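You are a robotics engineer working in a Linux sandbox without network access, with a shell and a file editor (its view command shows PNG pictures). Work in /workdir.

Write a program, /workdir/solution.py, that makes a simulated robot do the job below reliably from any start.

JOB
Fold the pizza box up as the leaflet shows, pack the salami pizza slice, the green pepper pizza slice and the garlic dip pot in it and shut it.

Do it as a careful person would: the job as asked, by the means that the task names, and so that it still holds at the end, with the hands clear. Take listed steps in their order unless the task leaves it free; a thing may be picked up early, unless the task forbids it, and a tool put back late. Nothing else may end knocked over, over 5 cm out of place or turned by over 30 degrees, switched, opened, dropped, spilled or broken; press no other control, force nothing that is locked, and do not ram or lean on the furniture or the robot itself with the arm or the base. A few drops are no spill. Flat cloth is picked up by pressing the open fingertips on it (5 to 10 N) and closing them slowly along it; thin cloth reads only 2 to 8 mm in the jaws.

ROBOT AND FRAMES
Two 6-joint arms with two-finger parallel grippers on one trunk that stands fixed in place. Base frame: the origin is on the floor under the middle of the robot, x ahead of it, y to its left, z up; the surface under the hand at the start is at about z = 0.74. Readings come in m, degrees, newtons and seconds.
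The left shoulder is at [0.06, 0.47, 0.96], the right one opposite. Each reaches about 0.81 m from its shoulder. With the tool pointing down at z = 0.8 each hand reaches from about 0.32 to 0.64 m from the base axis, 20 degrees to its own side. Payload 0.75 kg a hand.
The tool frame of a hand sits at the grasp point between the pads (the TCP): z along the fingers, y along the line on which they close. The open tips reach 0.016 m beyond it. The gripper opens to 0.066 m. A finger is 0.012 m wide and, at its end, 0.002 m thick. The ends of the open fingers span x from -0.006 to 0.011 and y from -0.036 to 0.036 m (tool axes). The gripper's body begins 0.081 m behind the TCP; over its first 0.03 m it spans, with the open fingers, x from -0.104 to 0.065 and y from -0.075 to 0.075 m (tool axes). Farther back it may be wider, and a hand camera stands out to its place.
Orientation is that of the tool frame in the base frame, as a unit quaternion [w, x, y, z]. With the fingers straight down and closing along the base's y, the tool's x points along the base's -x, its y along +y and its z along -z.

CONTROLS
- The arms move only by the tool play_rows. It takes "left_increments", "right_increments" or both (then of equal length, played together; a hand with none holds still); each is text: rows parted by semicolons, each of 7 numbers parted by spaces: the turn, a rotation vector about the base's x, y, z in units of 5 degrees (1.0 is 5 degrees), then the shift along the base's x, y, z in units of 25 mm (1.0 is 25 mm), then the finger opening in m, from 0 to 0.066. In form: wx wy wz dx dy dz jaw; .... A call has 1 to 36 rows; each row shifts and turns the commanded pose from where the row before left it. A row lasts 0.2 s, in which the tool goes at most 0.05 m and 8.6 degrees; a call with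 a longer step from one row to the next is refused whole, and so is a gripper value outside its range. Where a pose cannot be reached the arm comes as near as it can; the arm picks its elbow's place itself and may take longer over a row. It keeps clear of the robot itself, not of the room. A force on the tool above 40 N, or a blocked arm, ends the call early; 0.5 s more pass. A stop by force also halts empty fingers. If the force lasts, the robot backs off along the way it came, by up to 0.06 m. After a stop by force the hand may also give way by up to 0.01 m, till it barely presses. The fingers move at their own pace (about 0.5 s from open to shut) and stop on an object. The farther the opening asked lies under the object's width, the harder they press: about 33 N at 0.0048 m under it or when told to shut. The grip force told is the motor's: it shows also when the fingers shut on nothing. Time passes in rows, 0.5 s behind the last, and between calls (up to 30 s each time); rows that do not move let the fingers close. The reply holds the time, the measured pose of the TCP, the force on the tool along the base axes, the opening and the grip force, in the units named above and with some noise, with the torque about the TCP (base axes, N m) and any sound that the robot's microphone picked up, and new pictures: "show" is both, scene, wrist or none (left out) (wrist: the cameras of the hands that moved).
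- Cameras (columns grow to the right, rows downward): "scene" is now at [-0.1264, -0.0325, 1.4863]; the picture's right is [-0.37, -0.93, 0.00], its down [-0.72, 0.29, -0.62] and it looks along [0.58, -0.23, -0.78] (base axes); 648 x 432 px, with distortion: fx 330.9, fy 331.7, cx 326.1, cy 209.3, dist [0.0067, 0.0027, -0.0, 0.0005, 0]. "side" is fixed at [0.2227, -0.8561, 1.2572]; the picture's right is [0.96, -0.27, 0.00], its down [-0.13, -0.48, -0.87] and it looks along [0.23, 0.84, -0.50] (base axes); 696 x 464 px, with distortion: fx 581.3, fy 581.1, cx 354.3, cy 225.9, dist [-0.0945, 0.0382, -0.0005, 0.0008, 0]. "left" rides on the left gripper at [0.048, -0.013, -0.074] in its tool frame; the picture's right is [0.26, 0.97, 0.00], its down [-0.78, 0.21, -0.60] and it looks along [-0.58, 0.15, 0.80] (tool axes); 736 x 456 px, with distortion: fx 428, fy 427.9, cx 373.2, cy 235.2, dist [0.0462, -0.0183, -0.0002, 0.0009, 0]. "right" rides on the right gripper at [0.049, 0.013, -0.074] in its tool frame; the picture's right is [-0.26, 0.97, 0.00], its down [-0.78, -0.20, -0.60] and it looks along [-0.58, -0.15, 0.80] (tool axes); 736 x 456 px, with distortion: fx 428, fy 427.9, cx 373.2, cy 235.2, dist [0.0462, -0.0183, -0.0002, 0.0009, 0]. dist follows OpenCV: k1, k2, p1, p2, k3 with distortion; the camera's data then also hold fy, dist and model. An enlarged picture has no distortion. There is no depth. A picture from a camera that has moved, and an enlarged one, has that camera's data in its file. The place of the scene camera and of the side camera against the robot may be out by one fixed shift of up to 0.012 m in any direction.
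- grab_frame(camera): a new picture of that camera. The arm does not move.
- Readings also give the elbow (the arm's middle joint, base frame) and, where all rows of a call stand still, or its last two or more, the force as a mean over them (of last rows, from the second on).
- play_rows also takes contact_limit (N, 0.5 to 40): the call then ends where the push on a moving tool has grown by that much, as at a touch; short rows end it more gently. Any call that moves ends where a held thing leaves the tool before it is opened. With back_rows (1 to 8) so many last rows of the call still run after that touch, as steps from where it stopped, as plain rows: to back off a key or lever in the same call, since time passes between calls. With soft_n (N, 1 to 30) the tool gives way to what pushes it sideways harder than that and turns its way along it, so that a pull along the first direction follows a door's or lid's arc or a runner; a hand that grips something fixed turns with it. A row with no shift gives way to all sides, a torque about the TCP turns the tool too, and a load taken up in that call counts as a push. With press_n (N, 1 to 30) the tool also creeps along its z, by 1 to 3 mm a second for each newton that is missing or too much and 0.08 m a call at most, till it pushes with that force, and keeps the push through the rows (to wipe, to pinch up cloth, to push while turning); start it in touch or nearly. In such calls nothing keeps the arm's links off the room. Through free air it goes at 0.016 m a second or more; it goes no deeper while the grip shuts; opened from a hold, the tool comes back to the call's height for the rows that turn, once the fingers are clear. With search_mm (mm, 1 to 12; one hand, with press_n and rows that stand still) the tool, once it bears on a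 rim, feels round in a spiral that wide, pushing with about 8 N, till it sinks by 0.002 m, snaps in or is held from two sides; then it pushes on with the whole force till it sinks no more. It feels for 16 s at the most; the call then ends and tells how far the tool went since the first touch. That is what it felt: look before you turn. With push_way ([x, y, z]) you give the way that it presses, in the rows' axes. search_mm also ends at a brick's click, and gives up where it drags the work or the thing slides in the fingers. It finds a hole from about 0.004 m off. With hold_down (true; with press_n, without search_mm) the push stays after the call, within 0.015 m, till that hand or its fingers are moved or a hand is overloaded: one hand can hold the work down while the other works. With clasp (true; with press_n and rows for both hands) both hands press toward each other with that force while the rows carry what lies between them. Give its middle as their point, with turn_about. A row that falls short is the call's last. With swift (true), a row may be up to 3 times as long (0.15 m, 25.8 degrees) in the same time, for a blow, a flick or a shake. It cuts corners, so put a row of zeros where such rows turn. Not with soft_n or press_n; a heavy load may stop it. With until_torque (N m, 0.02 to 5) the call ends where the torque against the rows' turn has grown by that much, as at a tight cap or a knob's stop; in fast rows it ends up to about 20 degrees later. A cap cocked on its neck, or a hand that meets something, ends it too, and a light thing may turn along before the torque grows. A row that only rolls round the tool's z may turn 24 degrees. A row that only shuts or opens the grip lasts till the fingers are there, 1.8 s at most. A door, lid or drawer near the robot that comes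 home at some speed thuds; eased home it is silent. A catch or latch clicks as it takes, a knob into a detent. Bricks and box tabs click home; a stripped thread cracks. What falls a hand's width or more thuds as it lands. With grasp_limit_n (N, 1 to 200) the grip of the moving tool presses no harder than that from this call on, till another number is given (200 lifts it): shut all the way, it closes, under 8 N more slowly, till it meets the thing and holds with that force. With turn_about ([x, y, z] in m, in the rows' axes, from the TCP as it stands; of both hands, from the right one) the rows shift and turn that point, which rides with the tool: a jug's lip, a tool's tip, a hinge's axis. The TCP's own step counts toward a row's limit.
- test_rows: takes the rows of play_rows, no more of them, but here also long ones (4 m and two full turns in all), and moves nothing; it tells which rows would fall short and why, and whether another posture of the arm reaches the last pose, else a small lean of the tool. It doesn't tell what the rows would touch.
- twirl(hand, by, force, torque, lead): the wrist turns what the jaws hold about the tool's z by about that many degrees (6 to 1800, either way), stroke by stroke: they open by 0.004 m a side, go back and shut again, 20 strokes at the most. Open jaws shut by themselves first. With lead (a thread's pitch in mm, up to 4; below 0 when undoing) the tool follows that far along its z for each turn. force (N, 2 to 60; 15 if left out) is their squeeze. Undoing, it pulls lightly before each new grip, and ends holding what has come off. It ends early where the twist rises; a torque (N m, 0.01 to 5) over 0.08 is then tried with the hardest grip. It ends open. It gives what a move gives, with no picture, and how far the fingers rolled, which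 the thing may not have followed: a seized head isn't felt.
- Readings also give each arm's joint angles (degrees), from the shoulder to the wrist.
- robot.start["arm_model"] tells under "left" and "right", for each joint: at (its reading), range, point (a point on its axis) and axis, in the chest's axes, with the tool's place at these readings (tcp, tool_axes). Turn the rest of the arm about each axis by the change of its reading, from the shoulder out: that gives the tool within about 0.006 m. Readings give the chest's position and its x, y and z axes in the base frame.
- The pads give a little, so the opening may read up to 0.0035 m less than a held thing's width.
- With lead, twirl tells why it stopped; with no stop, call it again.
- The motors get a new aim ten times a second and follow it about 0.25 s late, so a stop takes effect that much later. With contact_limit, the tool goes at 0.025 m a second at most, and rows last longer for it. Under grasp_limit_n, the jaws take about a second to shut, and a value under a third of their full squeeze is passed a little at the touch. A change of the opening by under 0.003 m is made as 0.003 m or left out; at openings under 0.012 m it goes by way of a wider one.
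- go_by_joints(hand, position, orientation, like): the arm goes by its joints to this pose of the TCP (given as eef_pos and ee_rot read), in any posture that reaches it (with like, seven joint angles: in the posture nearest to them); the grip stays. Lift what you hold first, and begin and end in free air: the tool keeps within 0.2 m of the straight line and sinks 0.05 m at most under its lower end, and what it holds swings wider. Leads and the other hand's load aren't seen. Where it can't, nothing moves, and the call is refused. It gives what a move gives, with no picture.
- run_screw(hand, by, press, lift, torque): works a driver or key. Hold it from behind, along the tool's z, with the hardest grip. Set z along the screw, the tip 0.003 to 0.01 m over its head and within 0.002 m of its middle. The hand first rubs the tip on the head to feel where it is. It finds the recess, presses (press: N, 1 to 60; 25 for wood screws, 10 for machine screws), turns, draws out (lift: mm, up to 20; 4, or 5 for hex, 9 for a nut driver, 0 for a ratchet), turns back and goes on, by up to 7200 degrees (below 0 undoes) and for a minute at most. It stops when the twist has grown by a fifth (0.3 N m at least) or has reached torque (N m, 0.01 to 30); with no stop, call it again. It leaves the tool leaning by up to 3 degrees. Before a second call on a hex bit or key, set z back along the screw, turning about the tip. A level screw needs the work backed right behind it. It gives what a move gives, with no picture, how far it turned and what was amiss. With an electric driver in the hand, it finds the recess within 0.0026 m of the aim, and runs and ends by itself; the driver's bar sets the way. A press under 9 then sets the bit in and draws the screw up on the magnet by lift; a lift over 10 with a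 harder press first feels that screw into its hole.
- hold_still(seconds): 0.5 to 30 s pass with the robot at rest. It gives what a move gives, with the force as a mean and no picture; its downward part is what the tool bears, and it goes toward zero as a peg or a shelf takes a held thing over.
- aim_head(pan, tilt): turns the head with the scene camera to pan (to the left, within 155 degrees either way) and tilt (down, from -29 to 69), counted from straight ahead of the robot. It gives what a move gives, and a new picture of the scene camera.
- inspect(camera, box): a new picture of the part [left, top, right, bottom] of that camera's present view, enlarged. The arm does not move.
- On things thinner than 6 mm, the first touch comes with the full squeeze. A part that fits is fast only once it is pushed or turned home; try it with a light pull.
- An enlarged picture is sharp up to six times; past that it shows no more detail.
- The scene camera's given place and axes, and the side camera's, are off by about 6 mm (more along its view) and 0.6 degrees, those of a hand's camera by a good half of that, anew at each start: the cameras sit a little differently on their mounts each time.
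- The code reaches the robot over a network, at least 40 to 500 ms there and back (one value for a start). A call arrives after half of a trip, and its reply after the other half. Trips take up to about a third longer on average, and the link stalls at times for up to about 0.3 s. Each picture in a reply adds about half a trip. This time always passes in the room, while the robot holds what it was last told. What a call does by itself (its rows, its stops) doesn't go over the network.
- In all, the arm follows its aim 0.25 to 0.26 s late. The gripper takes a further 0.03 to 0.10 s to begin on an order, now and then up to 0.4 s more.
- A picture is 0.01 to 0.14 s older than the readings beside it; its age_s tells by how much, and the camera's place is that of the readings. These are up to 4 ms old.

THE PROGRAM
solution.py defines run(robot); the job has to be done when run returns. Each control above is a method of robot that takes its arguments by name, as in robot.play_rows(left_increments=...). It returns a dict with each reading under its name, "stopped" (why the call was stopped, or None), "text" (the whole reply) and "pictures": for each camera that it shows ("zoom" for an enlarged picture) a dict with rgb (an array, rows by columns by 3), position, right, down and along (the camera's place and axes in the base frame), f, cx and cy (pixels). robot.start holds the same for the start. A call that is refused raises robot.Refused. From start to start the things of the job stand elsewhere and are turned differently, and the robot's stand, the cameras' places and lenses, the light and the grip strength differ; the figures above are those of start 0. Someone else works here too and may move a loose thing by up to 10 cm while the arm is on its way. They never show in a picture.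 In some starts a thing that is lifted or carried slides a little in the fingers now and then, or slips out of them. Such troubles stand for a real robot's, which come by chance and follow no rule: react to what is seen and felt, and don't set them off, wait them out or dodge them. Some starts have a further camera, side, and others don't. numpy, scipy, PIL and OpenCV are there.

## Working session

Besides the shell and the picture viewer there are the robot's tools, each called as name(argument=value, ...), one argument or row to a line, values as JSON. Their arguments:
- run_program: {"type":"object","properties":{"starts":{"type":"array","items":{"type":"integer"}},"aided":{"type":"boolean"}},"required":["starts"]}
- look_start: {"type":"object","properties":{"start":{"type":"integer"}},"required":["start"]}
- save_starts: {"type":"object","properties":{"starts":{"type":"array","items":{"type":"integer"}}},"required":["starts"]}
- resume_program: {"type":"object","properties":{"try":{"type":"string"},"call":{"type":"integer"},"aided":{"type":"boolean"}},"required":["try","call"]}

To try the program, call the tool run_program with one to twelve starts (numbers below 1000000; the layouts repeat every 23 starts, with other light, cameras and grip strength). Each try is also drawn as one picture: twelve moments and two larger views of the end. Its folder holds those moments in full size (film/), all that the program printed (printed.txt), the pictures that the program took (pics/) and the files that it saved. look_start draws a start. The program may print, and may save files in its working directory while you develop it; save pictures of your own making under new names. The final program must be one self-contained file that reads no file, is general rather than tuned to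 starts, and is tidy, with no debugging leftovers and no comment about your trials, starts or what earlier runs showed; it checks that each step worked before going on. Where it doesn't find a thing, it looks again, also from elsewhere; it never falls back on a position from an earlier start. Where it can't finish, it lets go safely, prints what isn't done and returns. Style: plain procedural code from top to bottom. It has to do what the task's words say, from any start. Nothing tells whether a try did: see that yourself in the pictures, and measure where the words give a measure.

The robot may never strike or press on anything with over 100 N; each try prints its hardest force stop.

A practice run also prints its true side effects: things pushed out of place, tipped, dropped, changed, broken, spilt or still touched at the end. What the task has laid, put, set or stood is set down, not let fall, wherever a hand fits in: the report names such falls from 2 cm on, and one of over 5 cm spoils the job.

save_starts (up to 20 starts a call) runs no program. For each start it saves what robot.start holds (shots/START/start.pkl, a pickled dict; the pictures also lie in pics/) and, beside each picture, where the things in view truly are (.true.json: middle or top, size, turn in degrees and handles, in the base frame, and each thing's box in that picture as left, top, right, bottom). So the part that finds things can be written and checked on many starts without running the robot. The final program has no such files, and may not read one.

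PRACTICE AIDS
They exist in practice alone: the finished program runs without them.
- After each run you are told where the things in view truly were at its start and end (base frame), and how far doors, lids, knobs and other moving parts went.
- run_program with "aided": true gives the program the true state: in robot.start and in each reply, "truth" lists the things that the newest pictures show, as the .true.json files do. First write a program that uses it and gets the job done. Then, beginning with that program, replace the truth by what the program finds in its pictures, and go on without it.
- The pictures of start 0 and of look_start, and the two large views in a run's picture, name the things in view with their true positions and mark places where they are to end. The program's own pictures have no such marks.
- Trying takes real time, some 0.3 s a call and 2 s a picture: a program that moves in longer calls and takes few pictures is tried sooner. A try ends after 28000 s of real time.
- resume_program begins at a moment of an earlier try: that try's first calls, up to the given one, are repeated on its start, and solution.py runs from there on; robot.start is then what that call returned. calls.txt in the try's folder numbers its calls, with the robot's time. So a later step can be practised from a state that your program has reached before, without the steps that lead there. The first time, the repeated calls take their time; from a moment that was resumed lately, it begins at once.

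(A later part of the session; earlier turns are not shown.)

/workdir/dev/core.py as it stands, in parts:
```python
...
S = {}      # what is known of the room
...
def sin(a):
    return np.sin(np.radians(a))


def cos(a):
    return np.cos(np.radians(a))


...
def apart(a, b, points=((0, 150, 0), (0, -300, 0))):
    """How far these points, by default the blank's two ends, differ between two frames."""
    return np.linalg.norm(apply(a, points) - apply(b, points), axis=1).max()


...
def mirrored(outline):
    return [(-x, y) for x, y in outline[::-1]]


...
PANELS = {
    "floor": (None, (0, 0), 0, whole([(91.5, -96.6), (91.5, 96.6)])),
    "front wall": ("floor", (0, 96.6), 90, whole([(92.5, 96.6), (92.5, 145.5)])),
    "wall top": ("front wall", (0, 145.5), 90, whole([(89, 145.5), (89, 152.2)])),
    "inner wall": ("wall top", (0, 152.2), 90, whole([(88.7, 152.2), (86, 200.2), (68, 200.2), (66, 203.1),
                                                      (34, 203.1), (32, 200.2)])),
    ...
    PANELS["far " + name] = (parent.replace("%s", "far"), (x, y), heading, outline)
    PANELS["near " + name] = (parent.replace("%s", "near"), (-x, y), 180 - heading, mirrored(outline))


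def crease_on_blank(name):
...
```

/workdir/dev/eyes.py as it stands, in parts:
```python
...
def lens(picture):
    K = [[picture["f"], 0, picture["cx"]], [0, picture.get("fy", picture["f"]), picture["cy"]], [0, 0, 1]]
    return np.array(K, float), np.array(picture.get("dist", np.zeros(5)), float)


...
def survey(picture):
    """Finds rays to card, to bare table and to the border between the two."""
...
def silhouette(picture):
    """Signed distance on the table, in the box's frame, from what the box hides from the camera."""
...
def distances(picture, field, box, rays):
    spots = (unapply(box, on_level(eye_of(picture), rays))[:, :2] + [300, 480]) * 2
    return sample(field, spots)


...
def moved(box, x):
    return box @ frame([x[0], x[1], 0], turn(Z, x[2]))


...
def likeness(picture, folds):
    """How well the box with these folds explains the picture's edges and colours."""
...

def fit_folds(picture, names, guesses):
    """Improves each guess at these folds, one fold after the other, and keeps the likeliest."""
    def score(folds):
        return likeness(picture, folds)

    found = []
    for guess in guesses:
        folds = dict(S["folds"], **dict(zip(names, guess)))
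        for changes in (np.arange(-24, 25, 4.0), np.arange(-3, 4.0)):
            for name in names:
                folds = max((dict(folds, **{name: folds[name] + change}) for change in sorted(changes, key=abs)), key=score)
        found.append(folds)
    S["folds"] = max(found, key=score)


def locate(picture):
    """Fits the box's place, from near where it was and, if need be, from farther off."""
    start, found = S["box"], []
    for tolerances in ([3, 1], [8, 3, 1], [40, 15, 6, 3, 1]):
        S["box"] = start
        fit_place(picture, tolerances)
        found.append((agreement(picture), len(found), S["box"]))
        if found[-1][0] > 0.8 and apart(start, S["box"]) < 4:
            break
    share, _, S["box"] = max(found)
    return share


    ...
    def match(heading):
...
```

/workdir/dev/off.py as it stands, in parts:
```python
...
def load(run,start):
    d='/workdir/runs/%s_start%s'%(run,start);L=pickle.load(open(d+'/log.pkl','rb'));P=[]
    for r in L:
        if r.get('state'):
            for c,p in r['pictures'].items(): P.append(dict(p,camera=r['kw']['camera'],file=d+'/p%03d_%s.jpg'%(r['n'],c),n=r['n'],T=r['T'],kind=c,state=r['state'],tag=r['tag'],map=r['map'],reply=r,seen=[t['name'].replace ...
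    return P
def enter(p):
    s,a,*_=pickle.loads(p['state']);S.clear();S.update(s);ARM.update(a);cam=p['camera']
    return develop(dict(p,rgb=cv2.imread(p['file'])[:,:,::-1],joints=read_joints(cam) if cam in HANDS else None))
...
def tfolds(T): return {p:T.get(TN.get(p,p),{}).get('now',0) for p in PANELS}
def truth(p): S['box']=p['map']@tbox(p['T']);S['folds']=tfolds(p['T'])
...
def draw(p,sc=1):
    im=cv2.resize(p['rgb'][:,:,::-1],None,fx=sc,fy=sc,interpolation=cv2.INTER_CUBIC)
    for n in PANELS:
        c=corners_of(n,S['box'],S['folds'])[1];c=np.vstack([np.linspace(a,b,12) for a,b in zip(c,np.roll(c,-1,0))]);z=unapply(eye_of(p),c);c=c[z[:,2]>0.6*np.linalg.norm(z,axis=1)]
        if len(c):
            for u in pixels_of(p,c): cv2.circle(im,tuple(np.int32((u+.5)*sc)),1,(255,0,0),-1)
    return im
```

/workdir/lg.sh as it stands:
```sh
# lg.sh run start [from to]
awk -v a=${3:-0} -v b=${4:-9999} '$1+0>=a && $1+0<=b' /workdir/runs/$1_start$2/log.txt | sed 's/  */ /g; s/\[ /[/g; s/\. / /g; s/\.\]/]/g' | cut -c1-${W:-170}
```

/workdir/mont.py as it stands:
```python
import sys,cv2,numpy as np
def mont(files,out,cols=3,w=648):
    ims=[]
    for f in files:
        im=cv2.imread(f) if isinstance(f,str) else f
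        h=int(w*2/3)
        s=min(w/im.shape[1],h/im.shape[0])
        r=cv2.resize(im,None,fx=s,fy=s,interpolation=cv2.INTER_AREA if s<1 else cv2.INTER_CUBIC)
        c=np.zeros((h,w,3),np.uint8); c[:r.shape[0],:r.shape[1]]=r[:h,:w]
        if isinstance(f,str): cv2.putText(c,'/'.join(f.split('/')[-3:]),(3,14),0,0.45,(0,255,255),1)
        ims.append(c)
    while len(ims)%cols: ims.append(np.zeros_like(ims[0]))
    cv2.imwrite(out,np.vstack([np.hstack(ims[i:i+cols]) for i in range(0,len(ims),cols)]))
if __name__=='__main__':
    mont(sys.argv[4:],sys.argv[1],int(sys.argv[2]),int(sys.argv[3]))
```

```bash
cd /workdir; W=150 sh lg.sh 041 5 | grep -vE "arc |push [0-9-]+ |>> Sound: nothing" | head -190
```

```text
0 MARK calibrate
45 cal [412.1 91.7 -17.3] [-0.1 -0.1 -0.2 1 -1.5 -0.5] [-0 0.2 -0.5 -0.2 -0.2 1 ] [89 100 97 92 94 93 100 100 92 92 77 93 84 95 83 76 92 90]
45 MARK fold_sides
49 look [412 91.6 -17.3] 0.86 err [-0.1 -0.1 0.1]
53 look [391 125.6 -2.4] 0.74 err [-0.3 0.7 -0 ]
56 look [391 125.5 -2.4] 0.75 err [-0.3 0.6 -0 ]
60 look [380.3 117.3 -0.3] 0.81 err [0.1 0.4 0.1]
63 look [380.1 117.4 -0.3] 0.85 err [-0.1 0.5 0.1]
65 look [380.1 117.3 -0.3] 0.84 err [-0.1 0.4 0.1]
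71 look [380.3 117.8 -0.3] 0.81 err [0 -0.1 0.1]
77 edge l [50.4 -0.4 0.3] F [11 4 0] gap 66.0 box 1 0 -0 0.0
78 toe l [46.9 -1.7 -0.7] F [10 3 5] gap 66.0 box -0 0 -0 5.4
94 back l [10.2 -1.5 35.5] F [-12 5 3] gap 29.4 box 1 0 -0 93.3
102 look [380.2 118.6 0.3] 0.86 err [-1 -0.3 0.6] far side 92/93 far front ear -40/-41 far back ear -41/-41
104 look [380.3 118.7 0.2] 0.86 err [-0.9 -0.2 0.6]
106 grip l [93.4 40.6 28.6] F [2 -1 4] gap 2.3 box 2 0 -1 
110 there l [90.8 40.7 28.5] F [10 -7 -4] gap 2.3 box 32 -12 1 
114 look [411.8 106.9 1.8] 0.99 err [-0.3 0.2 0.1]
116 look [411.7 107 1.8] 0.99 err [-0.5 0.3 0.1]
119 look [411.9 106.5 1.8] 0.99 err [-0.3 -0.2 0.1]
125 edge r [49.7 1.6 -1.2] F [18 7 9] gap 66.0 box 0 -1 -0 0.0
126 toe r [47.7 1.2 -0.4] F [10 -6 2] gap 66.0 box 0 -1 -0 5.5
139 back r [9.1 0.1 32.3] F [-7 -10 -5] gap 29.2 box 1 -1 -0 88.9
147 look [413.3 105.7 2 ] 0.98 err [0.1 0 0.4] near side 87/88 near front ear -36/-34 near back ear -34/-32
147 MARK fold_ears
149 look [413.2 105.8 2 ] 0.96 err [0 0.1 0.4]
153 look [414.1 104.6 2 ] 0.97 err [-0.1 -0.1 0.3]
165 look [414.7 104 1.9] 0.98 err [0.6 0.3 0.3] near side 81/81 near back ear 91/88
167 look [414.7 104.2 1.9] 0.98 err [0.5 0.5 0.3]
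172 grip l [91.2 40.4 28.8] F [-3 0 -1] gap 2.3 box 0 -1 -0 
176 there l [90.1 40.3 29.1] F [-2 1 0] gap 2.3 box -27 12 -8 
180 look [387.3 115.2 -6.3] 0.96 err [0 0.3 0.1]
182 look [387.3 115.2 -6.3] 0.96 err [0.1 0.3 0.1]
185 look [387.5 114.8 -6.3] 0.96 err [0.3 -0 0.1]
199 look [387.7 114.5 -6.3] 0.96 err [0.5 -0.3 0 ] far side 85/82 far back ear 91/81
201 look [387.6 114.5 -6.3] 0.96 err [0.4 -0.3 0.1]
204 look [387.7 114.6 -6.3] 0.95 err [-0.5 -0.3 0.1]
216 look [388.3 115.8 -6.2] 0.96 err [0 -0 0.1] far side 80/78 far front ear 84/84
218 look [388.1 115.8 -6.2] 0.96 err [-0.1 -0.1 0.1]
221 look [388.7 116.8 -6.3] 0.95 err [-0.5 -0.1 0.1]
236 look [389.7 118.2 -6.9] 0.95 err [-0.6 0.3 0.5] near side 71/72 near front ear 88/87
236 MARK fold_front
238 look [389.7 118.3 -6.9] 0.96 err [-0.6 0.3 0.5]
241 look [389.9 119.1 -6.8] 0.95 err [-0.4 0.2 0.5]
247 out l [15.7 -0 96.6] F [1 0 -8] gap 49.9 box 0 -0 -1 89.5
253 out l [19 -1.1 97.7] F [-1 -1 -6] gap 49.9 box 0 -0 0 92.0
258 edge l [110.3 0.7 0.3] F [16 10 14] gap 66.0 box 0 1 0 -0.0
259 toe l [102 0.8 -0.8] F [10 -5 2] gap 66.0 box 0 1 -1 2.5
269 back l [81.9 -4.5 48.7] F [-1 -2 3] gap 57.7 box 1 1 -1 40.3
274 look [390 120.5 -6.6] 0.92 err [-1.3 0.5 0.7] front wall 44/40
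279 under l [72.5 -1.2 57.4] F [1 3 2] gap 55.7 box 1 -1 -1 42.3 1.4 1.4 85.5 87.4 89.0 85.3
280 roll 1.0 l [-9.6 -0.3 90.4] F [4 7 2] gap 55.4 box 1 -1 -1 90.5 9.1 7.5 90.1 90.3 88.5 85.3
281 roll 2.0 l [-25.6 -0 80.9] F [6 6 5] gap 55.7 box 1 -1 -1 90.6 29.6 12.9 90.1 91.4 88.5 85.3
282 roll 3.0 l [-37.3 0.7 62 ] F [3 4 7] gap 56.4 box 1 -1 -1 90.5 61.9 12.9 90.0 94.4 88.5 85.9
283 roll 4.0 l [-36 0.7 39.4] F [0 2 2] gap 56.6 box 1 -1 -1 88.0 97.0 14.2 89.5 90.3 90.0 90.1
284 roll 5.0 l [-22.1 -1.4 11.7] F [0 7 8] gap 56.8 box 1 -1 -1 88.8 97.5 61.3 89.5 89.5 90.2 90.2
285 low l [-3.8 -2.5 2.7] F [2 8 8] gap 42.1 box 1 -1 -1 88.7 96.7 62.3 89.5 89.5 90.2 90.2
286 clamp l [-2.8 -3.1 3.7] F [-12 -3 -4] gap 8.3 box 1 0 -1 90.0 70.2 110.0 89.6 89.6 90.2 90.1
288 >> heard: click, click
290 drag l [-4.2 -2.9 2.3] F [-11 1 17] gap 26.7 box 0 1 0 89.6 80.4 100.0 89.6 89.6 90.2 90.1
292 free l [-11 -4.5 3.6] F [5 8 2] gap 24.4 box 0 1 0 89.5 80.4 98.6 89.6 89.6 90.2 90.1
299 look [389.7 123.3 -6.2] 0.95 err [-0.6 0.4 0.2] front wall 90/89 wall top 89/80 inner wall 89/98
301 look [389.8 123.2 -6.2] 0.96 err [-0.6 0.3 0.2]
305 ridge 5 l [-0.4 90.5 54.2] F [-3 3 12] gap 65.3 box 1 -0 -0 90.5 80.8 98.3 90.0 90.0 90.2 90.1
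306 ridge 22 l [0 90.4 53.4] F [-5 4 29] gap 65.1 box 1 -0 -0 90.5 88.4 90.8 90.0 90.1 90.2 90.1
310 look [389.9 122.9 -6.2] 0.95 err [-0.5 1 0.1]
310 MARK fold_lid_edges
312 look [389.9 122.9 -6.2] 0.95 err [-0.5 1 0.1]
317 grip l [91.6 41.7 28.8] F [5 -1 0] gap 2.3 box 1 0 -0 
319 there l [91.8 40.6 28.9] F [12 -5 0] gap 2.3 box 9 22 4 
323 look [400.2 144.5 -1.9] 1.00 err [-1.2 0.7 0.4]
325 look [400.3 144.6 -1.9] 1.00 err [-1.2 0.7 0.4]
328 look [400.8 143.9 -2 ] 1.00 err [-0.6 0.1 0.4]
334 edge r [41.7 0.4 -0.4] F [27 7 2] gap 66.0 box 1 -0 -0 0.0
335 toe r [38.4 1.9 -1.2] F [12 -2 6] gap 66.0 box 1 -1 -0 6.2
348 back r [3.6 4.1 29.8] F [-11 -6 2] gap 29.2 box 1 -1 -0 93.1
356 look [400.9 143.4 -2.1] 1.00 err [-0.5 0.6 0.3] far wing 94/93
358 look [400.9 143.3 -2.1] 1.00 err [-0.5 0.5 0.3]
361 grip l [90.9 40.3 26.7] F [1 1 2] gap 2.3 box 0 -1 -0 
362 there l [91.2 40.4 28.7] F [7 -6 -6] gap 2.3 box -13 15 13 
366 look [387.4 158.5 10.6] 1.00 err [-0 0.6 -0.1]
368 look [387.4 158.5 10.6] 1.00 err [0.1 0.7 -0.1]
372 look [387.8 157.8 10.6] 1.00 err [-0.5 1 -0.1]
378 edge r [41.7 0.8 -0.2] F [21 3 9] gap 66.0 box 0 -1 0 0.0
379 toe r [38.4 0.5 -1.7] F [8 -3 -2] gap 66.0 box -1 -1 0 6.8
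395 back r [3.9 -3.1 31.5] F [-8 -4 -5] gap 30.8 box -3 -1 1 98.1
403 look [385 156.6 11.7] 1.00 err [-0.3 0.8 0.1] near wing 96/98
405 look [384.9 156.7 11.7] 1.00 err [-0.4 1 0.1]
408 look [385.8 155.3 11.7] 1.00 err [-0.5 0.6 0.1]
414 edge r [42.3 -2.2 -0.4] F [22 -12 14] gap 66.0 box 1 -1 -0 0.0
415 toe r [37.9 -3 -1.5] F [15 12 1] gap 66.0 box 0 -2 -0 7.5
428 back r [10.8 -1 23.1] F [-5 15 -4] gap 30.6 box 0 -2 -0 76.2
436 look [385.5 154.4 12 ] 1.00 err [-0.8 0.7 0.4] flap 78/76
436 MARK pack_food
438 look [385.5 154.5 12 ] 1.00 err [-0.8 0.8 0.4]
441 grip l [91.3 40.8 29.3] F [9 -6 0] gap 2.3 box 1 -1 -0 
443 there l [91.9 39.6 29 ] F [10 -7 -3] gap 2.3 box -47 -55 -18 
447 look [350.3 91.7 -6 ] 0.83 err [-0.8 0.5 0.3]
448 food salami 0.64 [550 -424 62] 12.0 err [2.2 3.2] 62.0 0
454 food salami 0.51 [550 -424 61] 12.0 err [2.2 3.2] 62.0 0
457 grip r [-8.8 -1.2 10.9] F [-3 6 3] gap 37.5 box 1 -1 -0 
457 [254.9 -493.1 23 ] 62.0 0 2.6
463 over r [-11 0 22.7] F [18 -3 -6] gap 37.5 box 1 -1 -0 
463 [43.8 -14.5 27 ] 70.0 0 1.9
467 off r [-10.1 1.2 106.8] F [-1 0 -5] gap 49.5 box 1 -1 -0 
467 [43.9 -15.5 13 ] 71.0 0 0.1
470 look [350.3 91.6 -6 ] 0.82 err [-0.8 0.4 0.4]
471 food salami 0.72 [393.4 73.7 70 ] 3.0 err [0.4 2.9] 71.0 0
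472 food green 0.62 [471 -390 71] 12.0 err [1 3.7] 71.0 0
476 food green 0.53 [471 -390 71] 12.0 err [1 3.7] 71.0 0
479 grip r [-9.1 -1 12.3] F [1 -5 0] gap 37.3 box 1 -0 -0 
479 [172.9 -468.5 23 ] 71.0 0 1.9
485 over r [-11.6 0.9 21.7] F [9 -7 -6] gap 37.3 box 1 -0 -0 
485 [-43.5 -16.6 25 ] 98.0 1 1.9
489 off r [-9.7 0.6 107.2] F [-1 2 -6] gap 49.2 box 1 -0 -0 
489 [-43.6 -15.6 13 ] 99.0 0 0.1
492 look [350.3 91.5 -6 ] 0.83 err [-0.8 0.3 0.4]
493 food green 0.56 [305.3 82.8 99 ] 3.0 err [-0.7 2.5] 99.0 0
494 food garlic 0.70 [388 -357 90] 12.0 err [-1.2 2.2] -113.0 0
498 food garlic 0.68 [388 -356 90] 12.0 err [-1.2 3.2] -113.0 0
501 grip r [0.8 -0.3 19.5] F [-1 -3 0] gap 47.6 box 1 -0 -0 
501 [85.8 -443.5 23 ] -113.0 0 4.0
507 over r [-0.1 1.1 31.7] F [15 -6 -5] gap 47.6 box 1 -0 -0 
507 [-0.2 40.2 28 ] -119.0 0 3.5
511 off r [0.8 1.2 105.7] F [-3 1 -5] gap 59.6 box 1 -0 -0 
511 [-0.4 42.2 14 ] -119.0 0 0.1
514 look [350.3 91.3 -5.9] 0.82 err [-0.8 0.2 0.4]
515 food garlic 0.74 [353.9 133.5 90 ] 3.0 err [-1.4 0.4] -119.0 0
515 MARK shut_lid
517 look [350.3 91.5 -6 ] 0.83 err [-0.8 0.4 0.4]
520 rim l [93.4 40.1 37 ] F [-6 2 8] gap 2.1 box 2 -0 -0 0.0 -0.0? 93.0? 98.0? 76.1
523 pinch r [84.1 -265.2 23.9] F [4 1 4] gap 2.5 box 2 -0 -0 0.0? 0.0 93.2 98.0 76.1
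524 raised r [85.7 -170 149.8] F [-10 -19 0] gap 2.5 box 2 -0 -0 0.0? 15.0 91.1 98.0 76.1
530 look [351.8 92.1 -6.7] 0.74 err [-0.4 1 -0.3] back wall 13/10 lid -1/3
532 under r [20.2 -310.1 27.9] F [-5 -3 5] gap 0.0 box 0 -1 0 10.4? 3.2 93.1 98.0 76.1
533 lid 51 r [21.1 -234.6 166.4] F [-1 -3 -6] gap 0.0 box 0 -1 0 10.4? 15.2 93.1 98.0 76.1
534 lid 90 r [19.1 -106.7 144.6] F [-5 -9 1] gap 0.0 box 0 -1 0 76.6 16.5 93.1 98.0 76.1
535 lid 129 r [20.2 -42.9 115.6] F [-2 -5 3] gap 0.0 box 0 -1 0 90.5 40.0 93.1 98.0 76.1
539 ajar r [18.9 -22.1 86.6] F [-4 -7 6] gap 0.0 box 1 3 0 90.5 65.7 93.0 97.9 76.1
541 look [351.8 96.8 -5.6] 0.76 err [-1.4 1.5 0.7]
543 taken l [-0.4 47 100.3] F [8 -7 -2] gap 51.3 box 1 -2 -1 90.5 71.2 93.0 97.9? 76.1
545 look [352.1 96.7 -5.8] 0.89 err [-1.2 1.5 0.6]
546 backed r [-0.6 -100.8 28.7] F [-5 -8 3] gap 0.0 box 1 -2 -1 90.5 71.2 93.0? 97.9 76.1
547 tuck l [-1.6 44.9 99.9] F [4 1 2] gap 32.4 box 0 -1 -1 85.7 76.9 93.0? 97.9 114.9
547 r [-1.5 -98.3 29 ] F [-4 -9 5] gap 0.0 box 0 -1 -1 
548 tuck l [-2.7 49.4 78.1] F [1 -1 4] gap 36.1 box 0 -1 0 87.0 83.2 93.0? 97.7 110.7
548 r [-2 -97.3 29.2] F [-3 -5 4] gap 0.0 box 0 -1 0 
549 tuck l [-0.3 56.8 74.5] F [-7 5 3] gap 61.0 box 0 0 -1 87.7 84.1 92.8 97.7? 92.0
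549 r [-1.9 -97.8 28.7] F [-4 -4 2] gap 0.0 box 0 0 -1 
550 tuck l [-0.7 57.5 52.5] F [1 0 4] gap 60.7 box 0 0 -1 87.5 92.5 92.8 97.7? 87.1
550 r [-1.7 -97.7 28.7] F [-2 -3 1] gap 0.0 box 0 0 -1 
551 tuck l [-1.3 58.1 49.4] F [1 0 4] gap 61.0 box 0 0 -1 87.8 93.4 92.8 97.7? 86.4
551 r [-1.7 -97.6 28.7] F [-3 -3 1] gap 0.0 box 0 0 -1 
558 look [351.3 98 -5.8] 0.90 err [-0.9 0.9 0.6] back wall 89/87 lid 91/93
558 MARK end
558 END {'front wall': 89.4, 'wall top': 88.3, 'inner wall': 90.8, 'back wall': 87.8, 'lid': 93.6, 'flap': 86.2, 'far side': 89.1, 'near side': 90.1, 
```

```bash
cd /workdir; cat > anom.py <<'E'
import sys,re,glob,numpy as np
for d in sorted(glob.glob('/workdir/runs/%s_start*'%sys.argv[1]),key=lambda s:int(s.split('start')[1])):
    L=open(d+'/log.txt').read().split('\n');sh=[];er=[];out=[];cnt={}
    for l in L:
        l=re.sub(r'\s+',' ',l).replace('[ ','[').replace(' ]',']');w=l.split(' ')
        if len(w)<2: continue
        cnt[w[1]]=cnt.get(w[1],0)+1
        if w[1]=='look':
            m=re.match(r'\d+ look \[.*?\] ([\d.]+)(?: err \[(.*?)\])?(.*)',l);sh.append((float(m[1]),w[0]))
            if m[2]:
                e=np.array(m[2].split(),float);er.append((round(np.hypot(*e[:2]),1),w[0]))
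                if any(abs(int(a)-int(b))>8 for a,b in re.findall(r'(-?\d+)/(-?\d+)',m[3])): out.append(w[0]+m[3])
        elif w[1] in('MISHAP','STOP','TROUBLE','CRASH') or w[1]=='>>' and 'click' not in l: out.append(l[:110])
        elif w[1]=='cal': out.append('cal '+l.split('] [')[-1])
    food=[float(re.search(r' (\d\.\d\d) ',l)[1]) for l in L if ' food ' in l]
    print('==',d.split('/')[-1],'share',sorted(sh)[:2],'err',sorted(er)[-1:], {k:cnt.get(k,0) for k in('edge','there','push','under','food','grip','taken','pinch')},'foodmin',min(food,default=0))
    for o in out[:int(sys.argv[2]) if len(sys.argv)>2 else 8]: print('  ',o)
E
python3 anom.py 041 7
```

```text
== 041_start3 share [(0.75, '705'), (0.76, '707')] err [(np.float64(1.6), '712')] {'edge': 9, 'there': 8, 'push': 16, 'under': 2, 'food': 9, 'grip': 11, 'taken': 1, 'pinch': 1} foodmin 0.59
   cal 100. 100. 100. 100. 80. 100. 100. 100. 89. 98. 90. 97. 86. 93. 100. 90. 97. 100.]
   206 far side 84/83 far back ear 90/81
   262 far side 78/89
   268 far side 78/89
   325 front wall 89/89 wall top 89/76 inner wall 90/102
   327 wall top 90/76 inner wall 90/102
   386 far wing -17/100
== 041_start5 share [(0.74, '53'), (0.74, '530')] err [(np.float64(2.1), '541')] {'edge': 6, 'there': 5, 'push': 16, 'under': 2, 'food': 9, 'grip': 8, 'taken': 1, 'pinch': 1} foodmin 0.51
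   cal 89. 100. 97. 92. 94. 93. 100. 100. 92. 92. 77. 93. 84. 95. 83. 76. 92. 90.]
   199 far side 85/82 far back ear 91/81
   299 front wall 90/89 wall top 89/80 inner wall 89/98
== 041_start6 share [(0.76, '80'), (0.78, '72')] err [(np.float64(1.7), '685')] {'edge': 9, 'there': 7, 'push': 16, 'under': 2, 'food': 9, 'grip': 10, 'taken': 1, 'pinch': 1} foodmin 0.6
   cal 95. 100. 100. 94. 91. 100. 100. 100. 94. 93. 79. 95. 94. 91. 100. 90. 98. 95.]
   304 front wall 91/89 wall top 90/80 inner wall 89/98
   360 far wing -17/99
   362 far wing -17/99
   365 far wing -17/99
   390 far wing -18/100
   392 far wing -18/100
== 041_start8 share [(0.85, '575'), (0.89, '64')] err [(np.float64(1.7), '545')] {'edge': 7, 'there': 5, 'push': 16, 'under': 2, 'food': 9, 'grip': 8, 'taken': 1, 'pinch': 1} foodmin 0.56
   cal 99. 100. 100. 99. 99. 100. 100. 100. 98. 100. 97. 100. 100. 98. 100. 89. 99. 99.]
   193 far side 84/82 far back ear 90/80
   291 front wall 89/89 wall top 105/80 inner wall 90/98
   351 far wing -11/92
   353 far wing -11/92
   359 far wing -11/92
== 041_start10 share [(0.74, '54'), (0.74, '62')] err [(np.float64(1.4), '543')] {'edge': 6, 'there': 5, 'push': 16, 'under': 2, 'food': 9, 'grip': 8, 'taken': 1, 'pinch': 1} foodmin 0.61
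   cal 100. 100. 100. 100. 99. 100. 100. 99. 100. 87. 94. 96. 100. 98. 94. 95. 97. 100.]
== 041_start11 share [(0.85, '270'), (0.86, '69')] err [(np.float64(1.3), '309')] {'edge': 7, 'there': 4, 'push': 16, 'under': 1, 'food': 0, 'grip': 4, 'taken': 0, 'pinch': 0} foodmin 0
   cal 98. 100. 100. 100. 96. 100. 100. 100. 100. 92. 92. 100. 86. 99. 84. 91. 89. 99.]
   295 front wall 91/89 wall top 89/80 inner wall 90/98
   351 far wing -11/92
   353 far wing -11/92
   357 far wing -11/92
   385 far wing -13/95
   387 far wing -13/95
== 041_start13 share [(0.74, '558'), (0.77, '54')] err [(np.float64(1.6), '563')] {'edge': 6, 'there': 7, 'push': 16, 'under': 2, 'food': 9, 'grip': 10, 'taken': 1, 'pinch': 1} foodmin 0.59
   cal 100. 100. 100. 100. 98. 100. 100. 100. 86. 100. 98. 99. 100. 100. 100. 100. 98. 100.]
   214 far side 85/82 far back ear 92/80
   216 far back ear 92/80
   219 far back ear 92/80
   233 far back ear 92/80
   237 far back ear 92/80
   254 far back ear 92/80
== 041_start14 share [(0.8, '66'), (0.81, '75')] err [(np.float64(1.3), '410')] {'edge': 7, 'there': 5, 'push': 16, 'under': 1, 'food': 0, 'grip': 5, 'taken': 0, 'pinch': 0} foodmin 0
   cal 98. 100. 100. 96. 78. 99. 99. 100. 97. 92. 73. 98. 83. 96. 87. 87. 90. 98.]
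   218 far side 85/82 far back ear 89/80
   319 front wall 90/89 wall top 89/80 inner wall 90/98
   374 far wing -10/90
   376 far wing -10/90
   379 far wing -10/90
   408 far wing -15/97
```

```bash
cd /workdir/dev; python3 - <<'E'
exec(open('off.py').read())
ims=[]
for s,ns in((5,(53,530,541)),(11,(351,))):
  for p in load('041',s):
    if p['n'] in ns:
        q=enter(p);truth(q);survey(q);im=draw(q)
        off=np.abs(distances(q,silhouette(q),S['box'],q['border']));K,_=lens(q)
        for r,o in zip(q['border'],off):
            u=(r@K.T)[:2];cv2.circle(im,tuple(np.int32(u)),2,(0,255,255) if o<2 else (0,0,255) if o<25 else (255,255,255),-1)
        f='/tmp/v%d_%d.png'%(s,p['n']);cv2.imwrite(f,im);ims.append(f)
print(ims)
import os;os.system('cd /workdir; python3 mont.py m.png 2 700 '+' '.join(ims))
E
```

```text
['/tmp/v5_53.png', '/tmp/v5_530.png', '/tmp/v5_541.png', '/tmp/v11_351.png']
```

View /workdir/m.png

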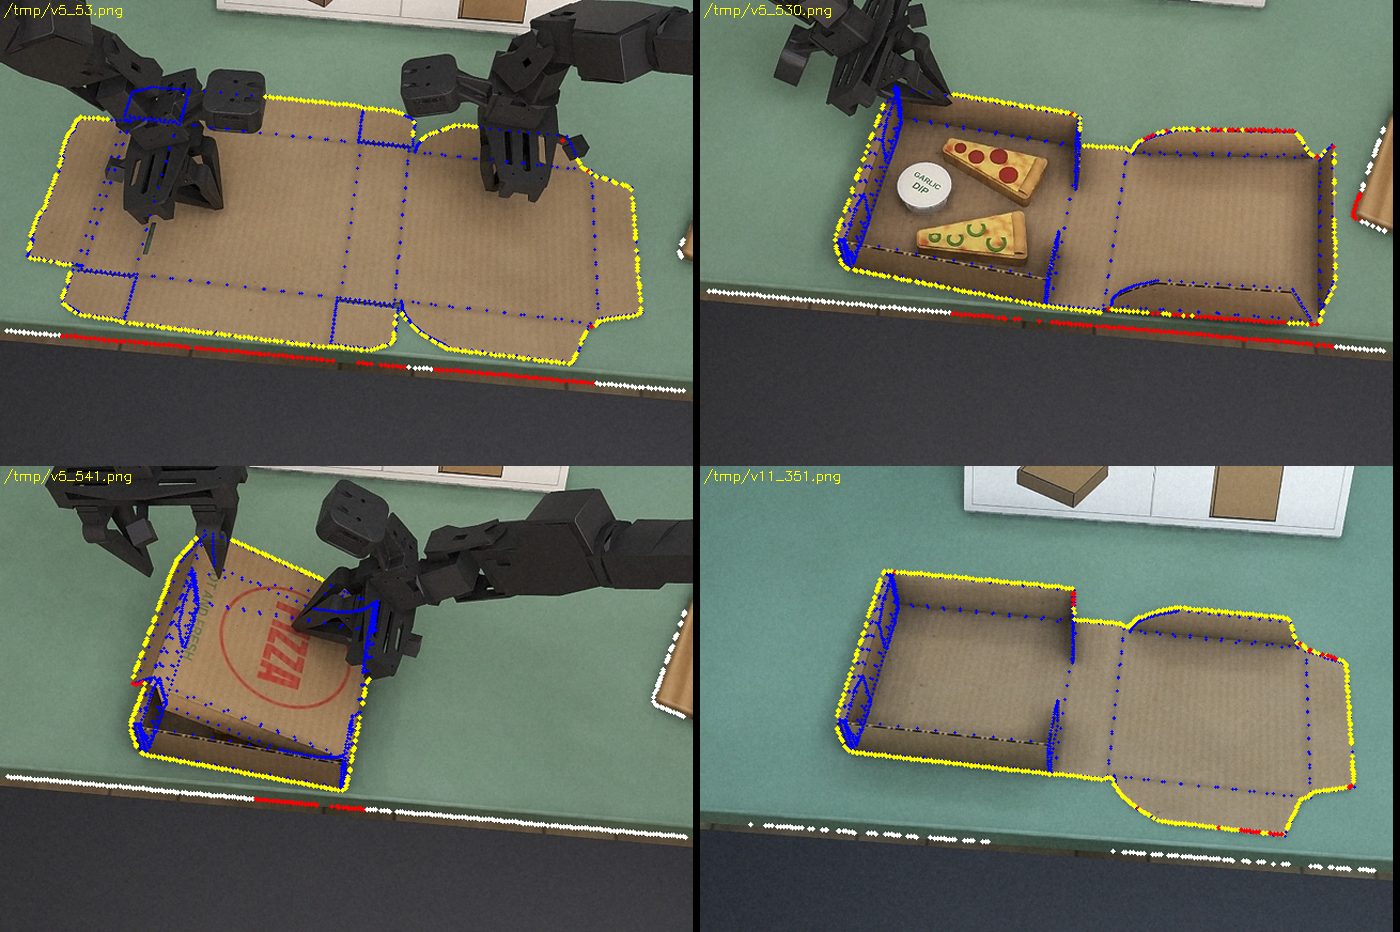

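```bash
cd /workdir/dev; cp job.py job_041.py; cp eyes.py eyes_041.py; python3 - <<'E'
s=open('eyes.py').read()
old=s[s.index("def fit_folds("):s.index("def locate(")]
new='''def fit_folds(picture, names, guesses):
    """Improves each guess at these folds, one fold after the other, and keeps the likeliest."""
    def score(folds):
        return likeness(picture, folds)

    found = []
    for guess in guesses:
        folds = dict(S["folds"], **dict(zip(names, guess)))
        for changes in (np.arange(-24, 25, 4.0), np.arange(-3, 4.0)):
            for name in names:
                angles = folds[name] + np.array(sorted(changes, key=abs))
                folds = max((dict(folds, **{name: a}) for a in angles if a >= 0 or name in EARS), key=score)
        found.append(folds)
    S["folds"] = max(found, key=score)


'''
s=s.replace(old,new)
open('eyes.py','w').write(s)
s=open('core.py').read()
s=s.replace('''180 - heading, mirrored(outline))
''','''180 - heading, mirrored(outline))
EARS = [name for name in PANELS if name.endswith(" ear")]
''')
open('core.py','w').write(s)
E
cat > k8.py <<'E'
# re-run the named looks of a run offline
exec(open('/workdir/dev/off.py').read())
import re
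G={'far side':[(0,0,0),(45,0,0),(88,-38,-38)],'lid':[(0, 0), (10, 3), (50, 13), (50, 56), (86, 56), (88, 92)]}
def cases(run,s):
    L=open('/workdir/runs/%s_start%d/log.txt'%(run,s)).read().split('\n');P={p['n']:p for p in load(run,s)};prev=None
    for l in L:
        w=l.split()
        if len(w)>1 and w[1]=='look':
            p=P[int(w[0])];t=p['tag']
            if prev and P[prev]['tag']!=t or 1: pass
            ns=[n for n in PANELS if re.search(r'(\] |\d )%s -?\d+/'%n,l)]
            if ns: yield p,ns
for s in eval(sys.argv[2]):
    last=None
    for p,ns in cases(sys.argv[1],s):
        t=p['tag']
        if t in ns and (t.endswith('wing') or t in('flap','far side','near side')):
            ears=[e for e in PANELS if PANELS[e][0]==t];names=[t]+ears;gs=G['far side']
        else: continue
        q=survey(enter(p));t0=time.time();locate(q);fit_folds(q,names,gs);f=tfolds(p['T'])
        if 'far wing'==t or any(abs(S['folds'][n]-f[n])>5 for n in names): print(s,p['n'],['%s %d/%d'%(n,S['folds'][n],f[n]) for n in names],'%.1fs'%(time.time()-t0))
E
python3 k8.py 041 "[3,6,11,14]" | head -50
```

```text
3 386 ['far wing 100/100'] 0.8s
3 388 ['far wing 100/100'] 0.4s
3 391 ['far wing 100/100'] 0.5s
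3 419 ['far wing 100/100'] 0.8s
3 434 ['far wing 100/100'] 0.5s
3 440 ['far wing 101/100'] 0.4s
3 468 ['far wing 102/101'] 0.8s
3 483 ['far wing 101/101'] 0.4s
3 487 ['far wing 102/101'] 0.4s
3 516 ['far wing 103/102'] 0.7s
6 360 ['far wing 99/99'] 0.5s
6 362 ['far wing 98/99'] 0.5s
6 365 ['far wing 98/99'] 0.5s
6 390 ['far wing 100/100'] 1.0s
6 392 ['far wing 100/100'] 0.6s
6 396 ['far wing 102/100'] 0.5s
6 423 ['far wing 101/101'] 0.8s
6 436 ['far wing 101/101'] 0.5s
6 440 ['far wing 101/101'] 0.6s
6 468 ['far wing 102/102'] 0.8s
11 351 ['far wing 93/92'] 0.5s
11 353 ['far wing 92/92'] 0.5s
11 357 ['far wing 93/92'] 0.5s
11 385 ['far wing 96/95'] 0.9s
11 387 ['far wing 95/95'] 0.5s
11 390 ['far wing 95/95'] 0.5s
11 416 ['far wing 97/97'] 0.9s
11 429 ['far wing 97/97'] 0.6s
11 433 ['far wing 97/97'] 0.5s
11 461 ['far wing 101/100'] 1.0s
14 374 ['far wing 92/90'] 0.4s
14 376 ['far wing 89/90'] 0.5s
14 379 ['far wing 88/90'] 0.5s
14 408 ['far wing 97/97'] 0.9s
14 410 ['far wing 97/97'] 0.5s
14 414 ['far wing 97/97'] 0.5s
14 442 ['far wing 100/100'] 0.9s
14 455 ['far wing 100/100'] 0.5s
14 459 ['far wing 99/100'] 0.5s
14 488 ['far wing 101/101'] 0.8s
```

```bash
cd /workdir/dev; cat > k9.py <<'E'
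exec(open('/workdir/dev/off.py').read())
rng=np.random.default_rng(1)
for s in eval(sys.argv[1]):
    L=open('/workdir/runs/041_start%d/log.txt'%s).read().split('\n');ns=[int(l.split()[0]) for l in L if ' look ' in l][::5]
    for p in load('041',s):
        if p['n'] not in ns: continue
        q=survey(enter(p));locate(q);B=S['box'];o=[]
        for d,r in((15,3),(40,10),(100,0),(100,20)):
            for k in range(2):
                a=rng.uniform(0,360);S['box']=moved(B,[d*cos(a),d*sin(a),r*rng.choice([-1,1])]);sh=locate(q);e=apart(B,S['box'])
                o.append('.' if e<4 else '[%d %.2f]'%(e,sh))
        print(s,p['n'],p['tag'],' '.join(o),flush=True)
E
(python3 k9.py "[5]" > /tmp/a.txt &  python3 k9.py "[13]" > /tmp/b.txt; wait); cat /tmp/a.txt /tmp/b.txt
```

```text
5 49 fold_sides . . . . . . . .
5 65 fold_sides . . . . . . . .
5 116 far side . . . . . . . .
5 165 near back ear . . . . . . . .
5 199 far back ear . . . . . . . .
5 221 far front ear . . . . . . . .
5 299 roll . . . . . . . .
5 325 fold_lid_edges . . . . . . . .
5 368 far wing . . . . . . . .
5 436 flap . . . . . . . .
5 514 garlic dip pot . . . . . . . .
5 558 tuck . . . . . . . .
13 50 fold_sides . . . . . . . .
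13 93 far side . . . . . . . .
13 139 near side . . . . . . . .
13 168 near back ear . . . . . . . .
13 197 near back ear . . . . . . . .
13 231 far front ear . . . . . . . .
13 257 fold_front . . . . . . . .
13 325 fold_lid_edges . . . . . . . .
13 373 far wing . . . . . . . .
13 418 near wing . . . . . . . .
13 484 salami pizza slice . . . . . . . .
13 558 tuck . . . . . . . .
```

```bash
cd /workdir/dev; cat > k10.py <<'E'
exec(open('/workdir/dev/off.py').read())
LID=('back wall','lid');LG=[(0, 0), (10, 3), (50, 13), (50, 56), (86, 56), (88, 92)]
FR=('front wall','wall top','inner wall');FG=[(0, 0, 0), (45, 0, 0), (45, 45, 45), (90, 90, 90)]
SG=[(0,0,0),(45,0,0),(88,-38,-38)];FS=['far side','far front ear','far back ear'];NS=['near side','near front ear','near back ear'];EG=[(84,a) for a in(-40,0,45,85)]
C={5:[(530,LID,LG),(514,LID,LG),(558,LID,LG),(541,LID,LG),(236,FR,FG),(274,FR,FG),(299,FR,FG),(63,FS,SG),(102,FS,SG),(114,NS,SG),(147,NS,SG),(147,['near side','near back ear'],EG),(165,['near side','near back ear'],EG),
 (165,['far side','far back ear'],EG),(199,['far side','far back ear'],EG),(199,['far side','far front ear'],EG),(216,['far side','far front ear'],EG),(216,['near side','near front ear'],EG),(236,['near side','near front ear'],EG),
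 (323,['far wing'],SG),(366,['near wing'],SG),(403,['near wing'],SG),(403,['flap'],SG),(436,['flap'],SG),(558,['flap'],[(0,),(40,),(78,)])]}
P={p['n']:p for p in load('041',5)}
for n,names,gs in C[5][int(sys.argv[1])::2]:
    p=P[n];q=survey(enter(p));locate(q);B=S['box'];F=dict(S['folds']);f=tfolds(p['T']);o=[]
    for k in PANELS:
        if abs(F[k]-f[k])>15: F[k]=f[k]
    for g in (gs[0],gs[-1],gs[len(gs)//2]):
        S['box']=moved(B,[5,-5,1.5]);S['folds']=dict(F,**dict(zip(names,g)))
        exec(sys.argv[2])
        o.append('%s e%d %.2f'%([int(S['folds'][k]) for k in names],apart(B,S['box']),sh))
    print(n,names[-1],[int(f[k]) for k in names],' | '.join(o),flush=True)
E
C='locate(q);fit_folds(q,names,gs);sh=locate(q)'; (python3 k10.py 0 "$C" > /tmp/a.txt &  python3 k10.py 1 "$C" > /tmp/b.txt; wait); cat /tmp/a.txt /tmp/b.txt
```

```text
530 lid [10, 3] [9, 2] e1 0.65 | [10, 3] e0 0.75 | [13, 0] e1 0.75
558 lid [87, 93] [89, 92] e0 0.90 | [88, 93] e0 0.90 | [89, 92] e0 0.90
236 inner wall [0, 0, 0] [0, 0, 1] e0 0.95 | [0, 1, 0] e0 0.95 | [0, 1, 0] e0 0.95
299 inner wall [89, 80, 98] [90, 89, 90] e0 0.95 | [90, 87, 103] e0 0.95 | [90, 89, 90] e0 0.95
102 far back ear [93, -41, -41] [93, -40, -42] e0 0.87 | [92, -40, -41] e0 0.86 | [92, -40, -41] e0 0.86
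147 near back ear [88, -34, -32] [87, -36, -34] e0 0.96 | [87, -36, -34] e0 0.96 | [87, -36, -34] e0 0.96
165 near back ear [81, 88] [80, 92] e0 0.96 | [80, 92] e0 0.96 | [80, 92] e0 0.96
199 far back ear [82, 81] [84, 90] e0 0.96 | [84, 90] e0 0.96 | [83, 90] e0 0.96
216 far front ear [78, 84] [80, 83] e0 0.96 | [80, 84] e0 0.96 | [80, 84] e0 0.96
236 near front ear [72, 87] [71, 88] e0 0.95 | [71, 88] e0 0.95 | [71, 88] e0 0.95
366 near wing [0] [0] e0 0.99 | [0] e0 0.99 | [0] e0 0.99
403 flap [0] [0] e0 1.00 | [0] e0 1.00 | [0] e0 1.00
558 flap [86] [53] e1 0.90 | [53] e1 0.90 | [53] e1 0.90
514 lid [0, 0] [0, 0] e0 0.83 | [0, 0] e0 0.83 | [0, 0] e0 0.83
541 lid [90, 66] [76, 80] e11 0.66 | [97, 59] e14 0.56 | [74, 82] e12 0.70
274 inner wall [40, 1, 1] [40, 4, 0] e1 0.95 | [40, 6, 0] e0 0.95 | [41, 4, 0] e0 0.95
63 far back ear [0, 0, 0] [0, 4, 2] e0 0.83 | [0, 4, 2] e0 0.83 | [4, 2, 3] e2 0.77
114 near back ear [0, 0, 0] [0, -1, 0] e0 0.98 | [0, -4, 0] e0 0.98 | [0, -4, 0] e0 0.98
147 near back ear [88, -32] [88, -35] e0 0.94 | [88, -35] e0 0.94 | [88, -35] e0 0.94
165 far back ear [89, -41] [91, -41] e0 0.96 | [90, -41] e0 0.96 | [90, -41] e0 0.96
199 far front ear [82, -41] [84, -40] e0 0.96 | [84, -40] e0 0.96 | [84, -40] e0 0.96
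216 near front ear [81, -34] [81, -36] e0 0.83 | [81, -36] e0 0.83 | [81, -36] e0 0.83
323 far wing [0] [0] e0 1.00 | [0] e0 1.00 | [0] e0 1.00
403 near wing [98] [96] e0 1.00 | [96] e0 1.00 | [96] e0 1.00
436 flap [76] [76] e0 1.00 | [76] e0 1.00 | [76] e0 1.00
```

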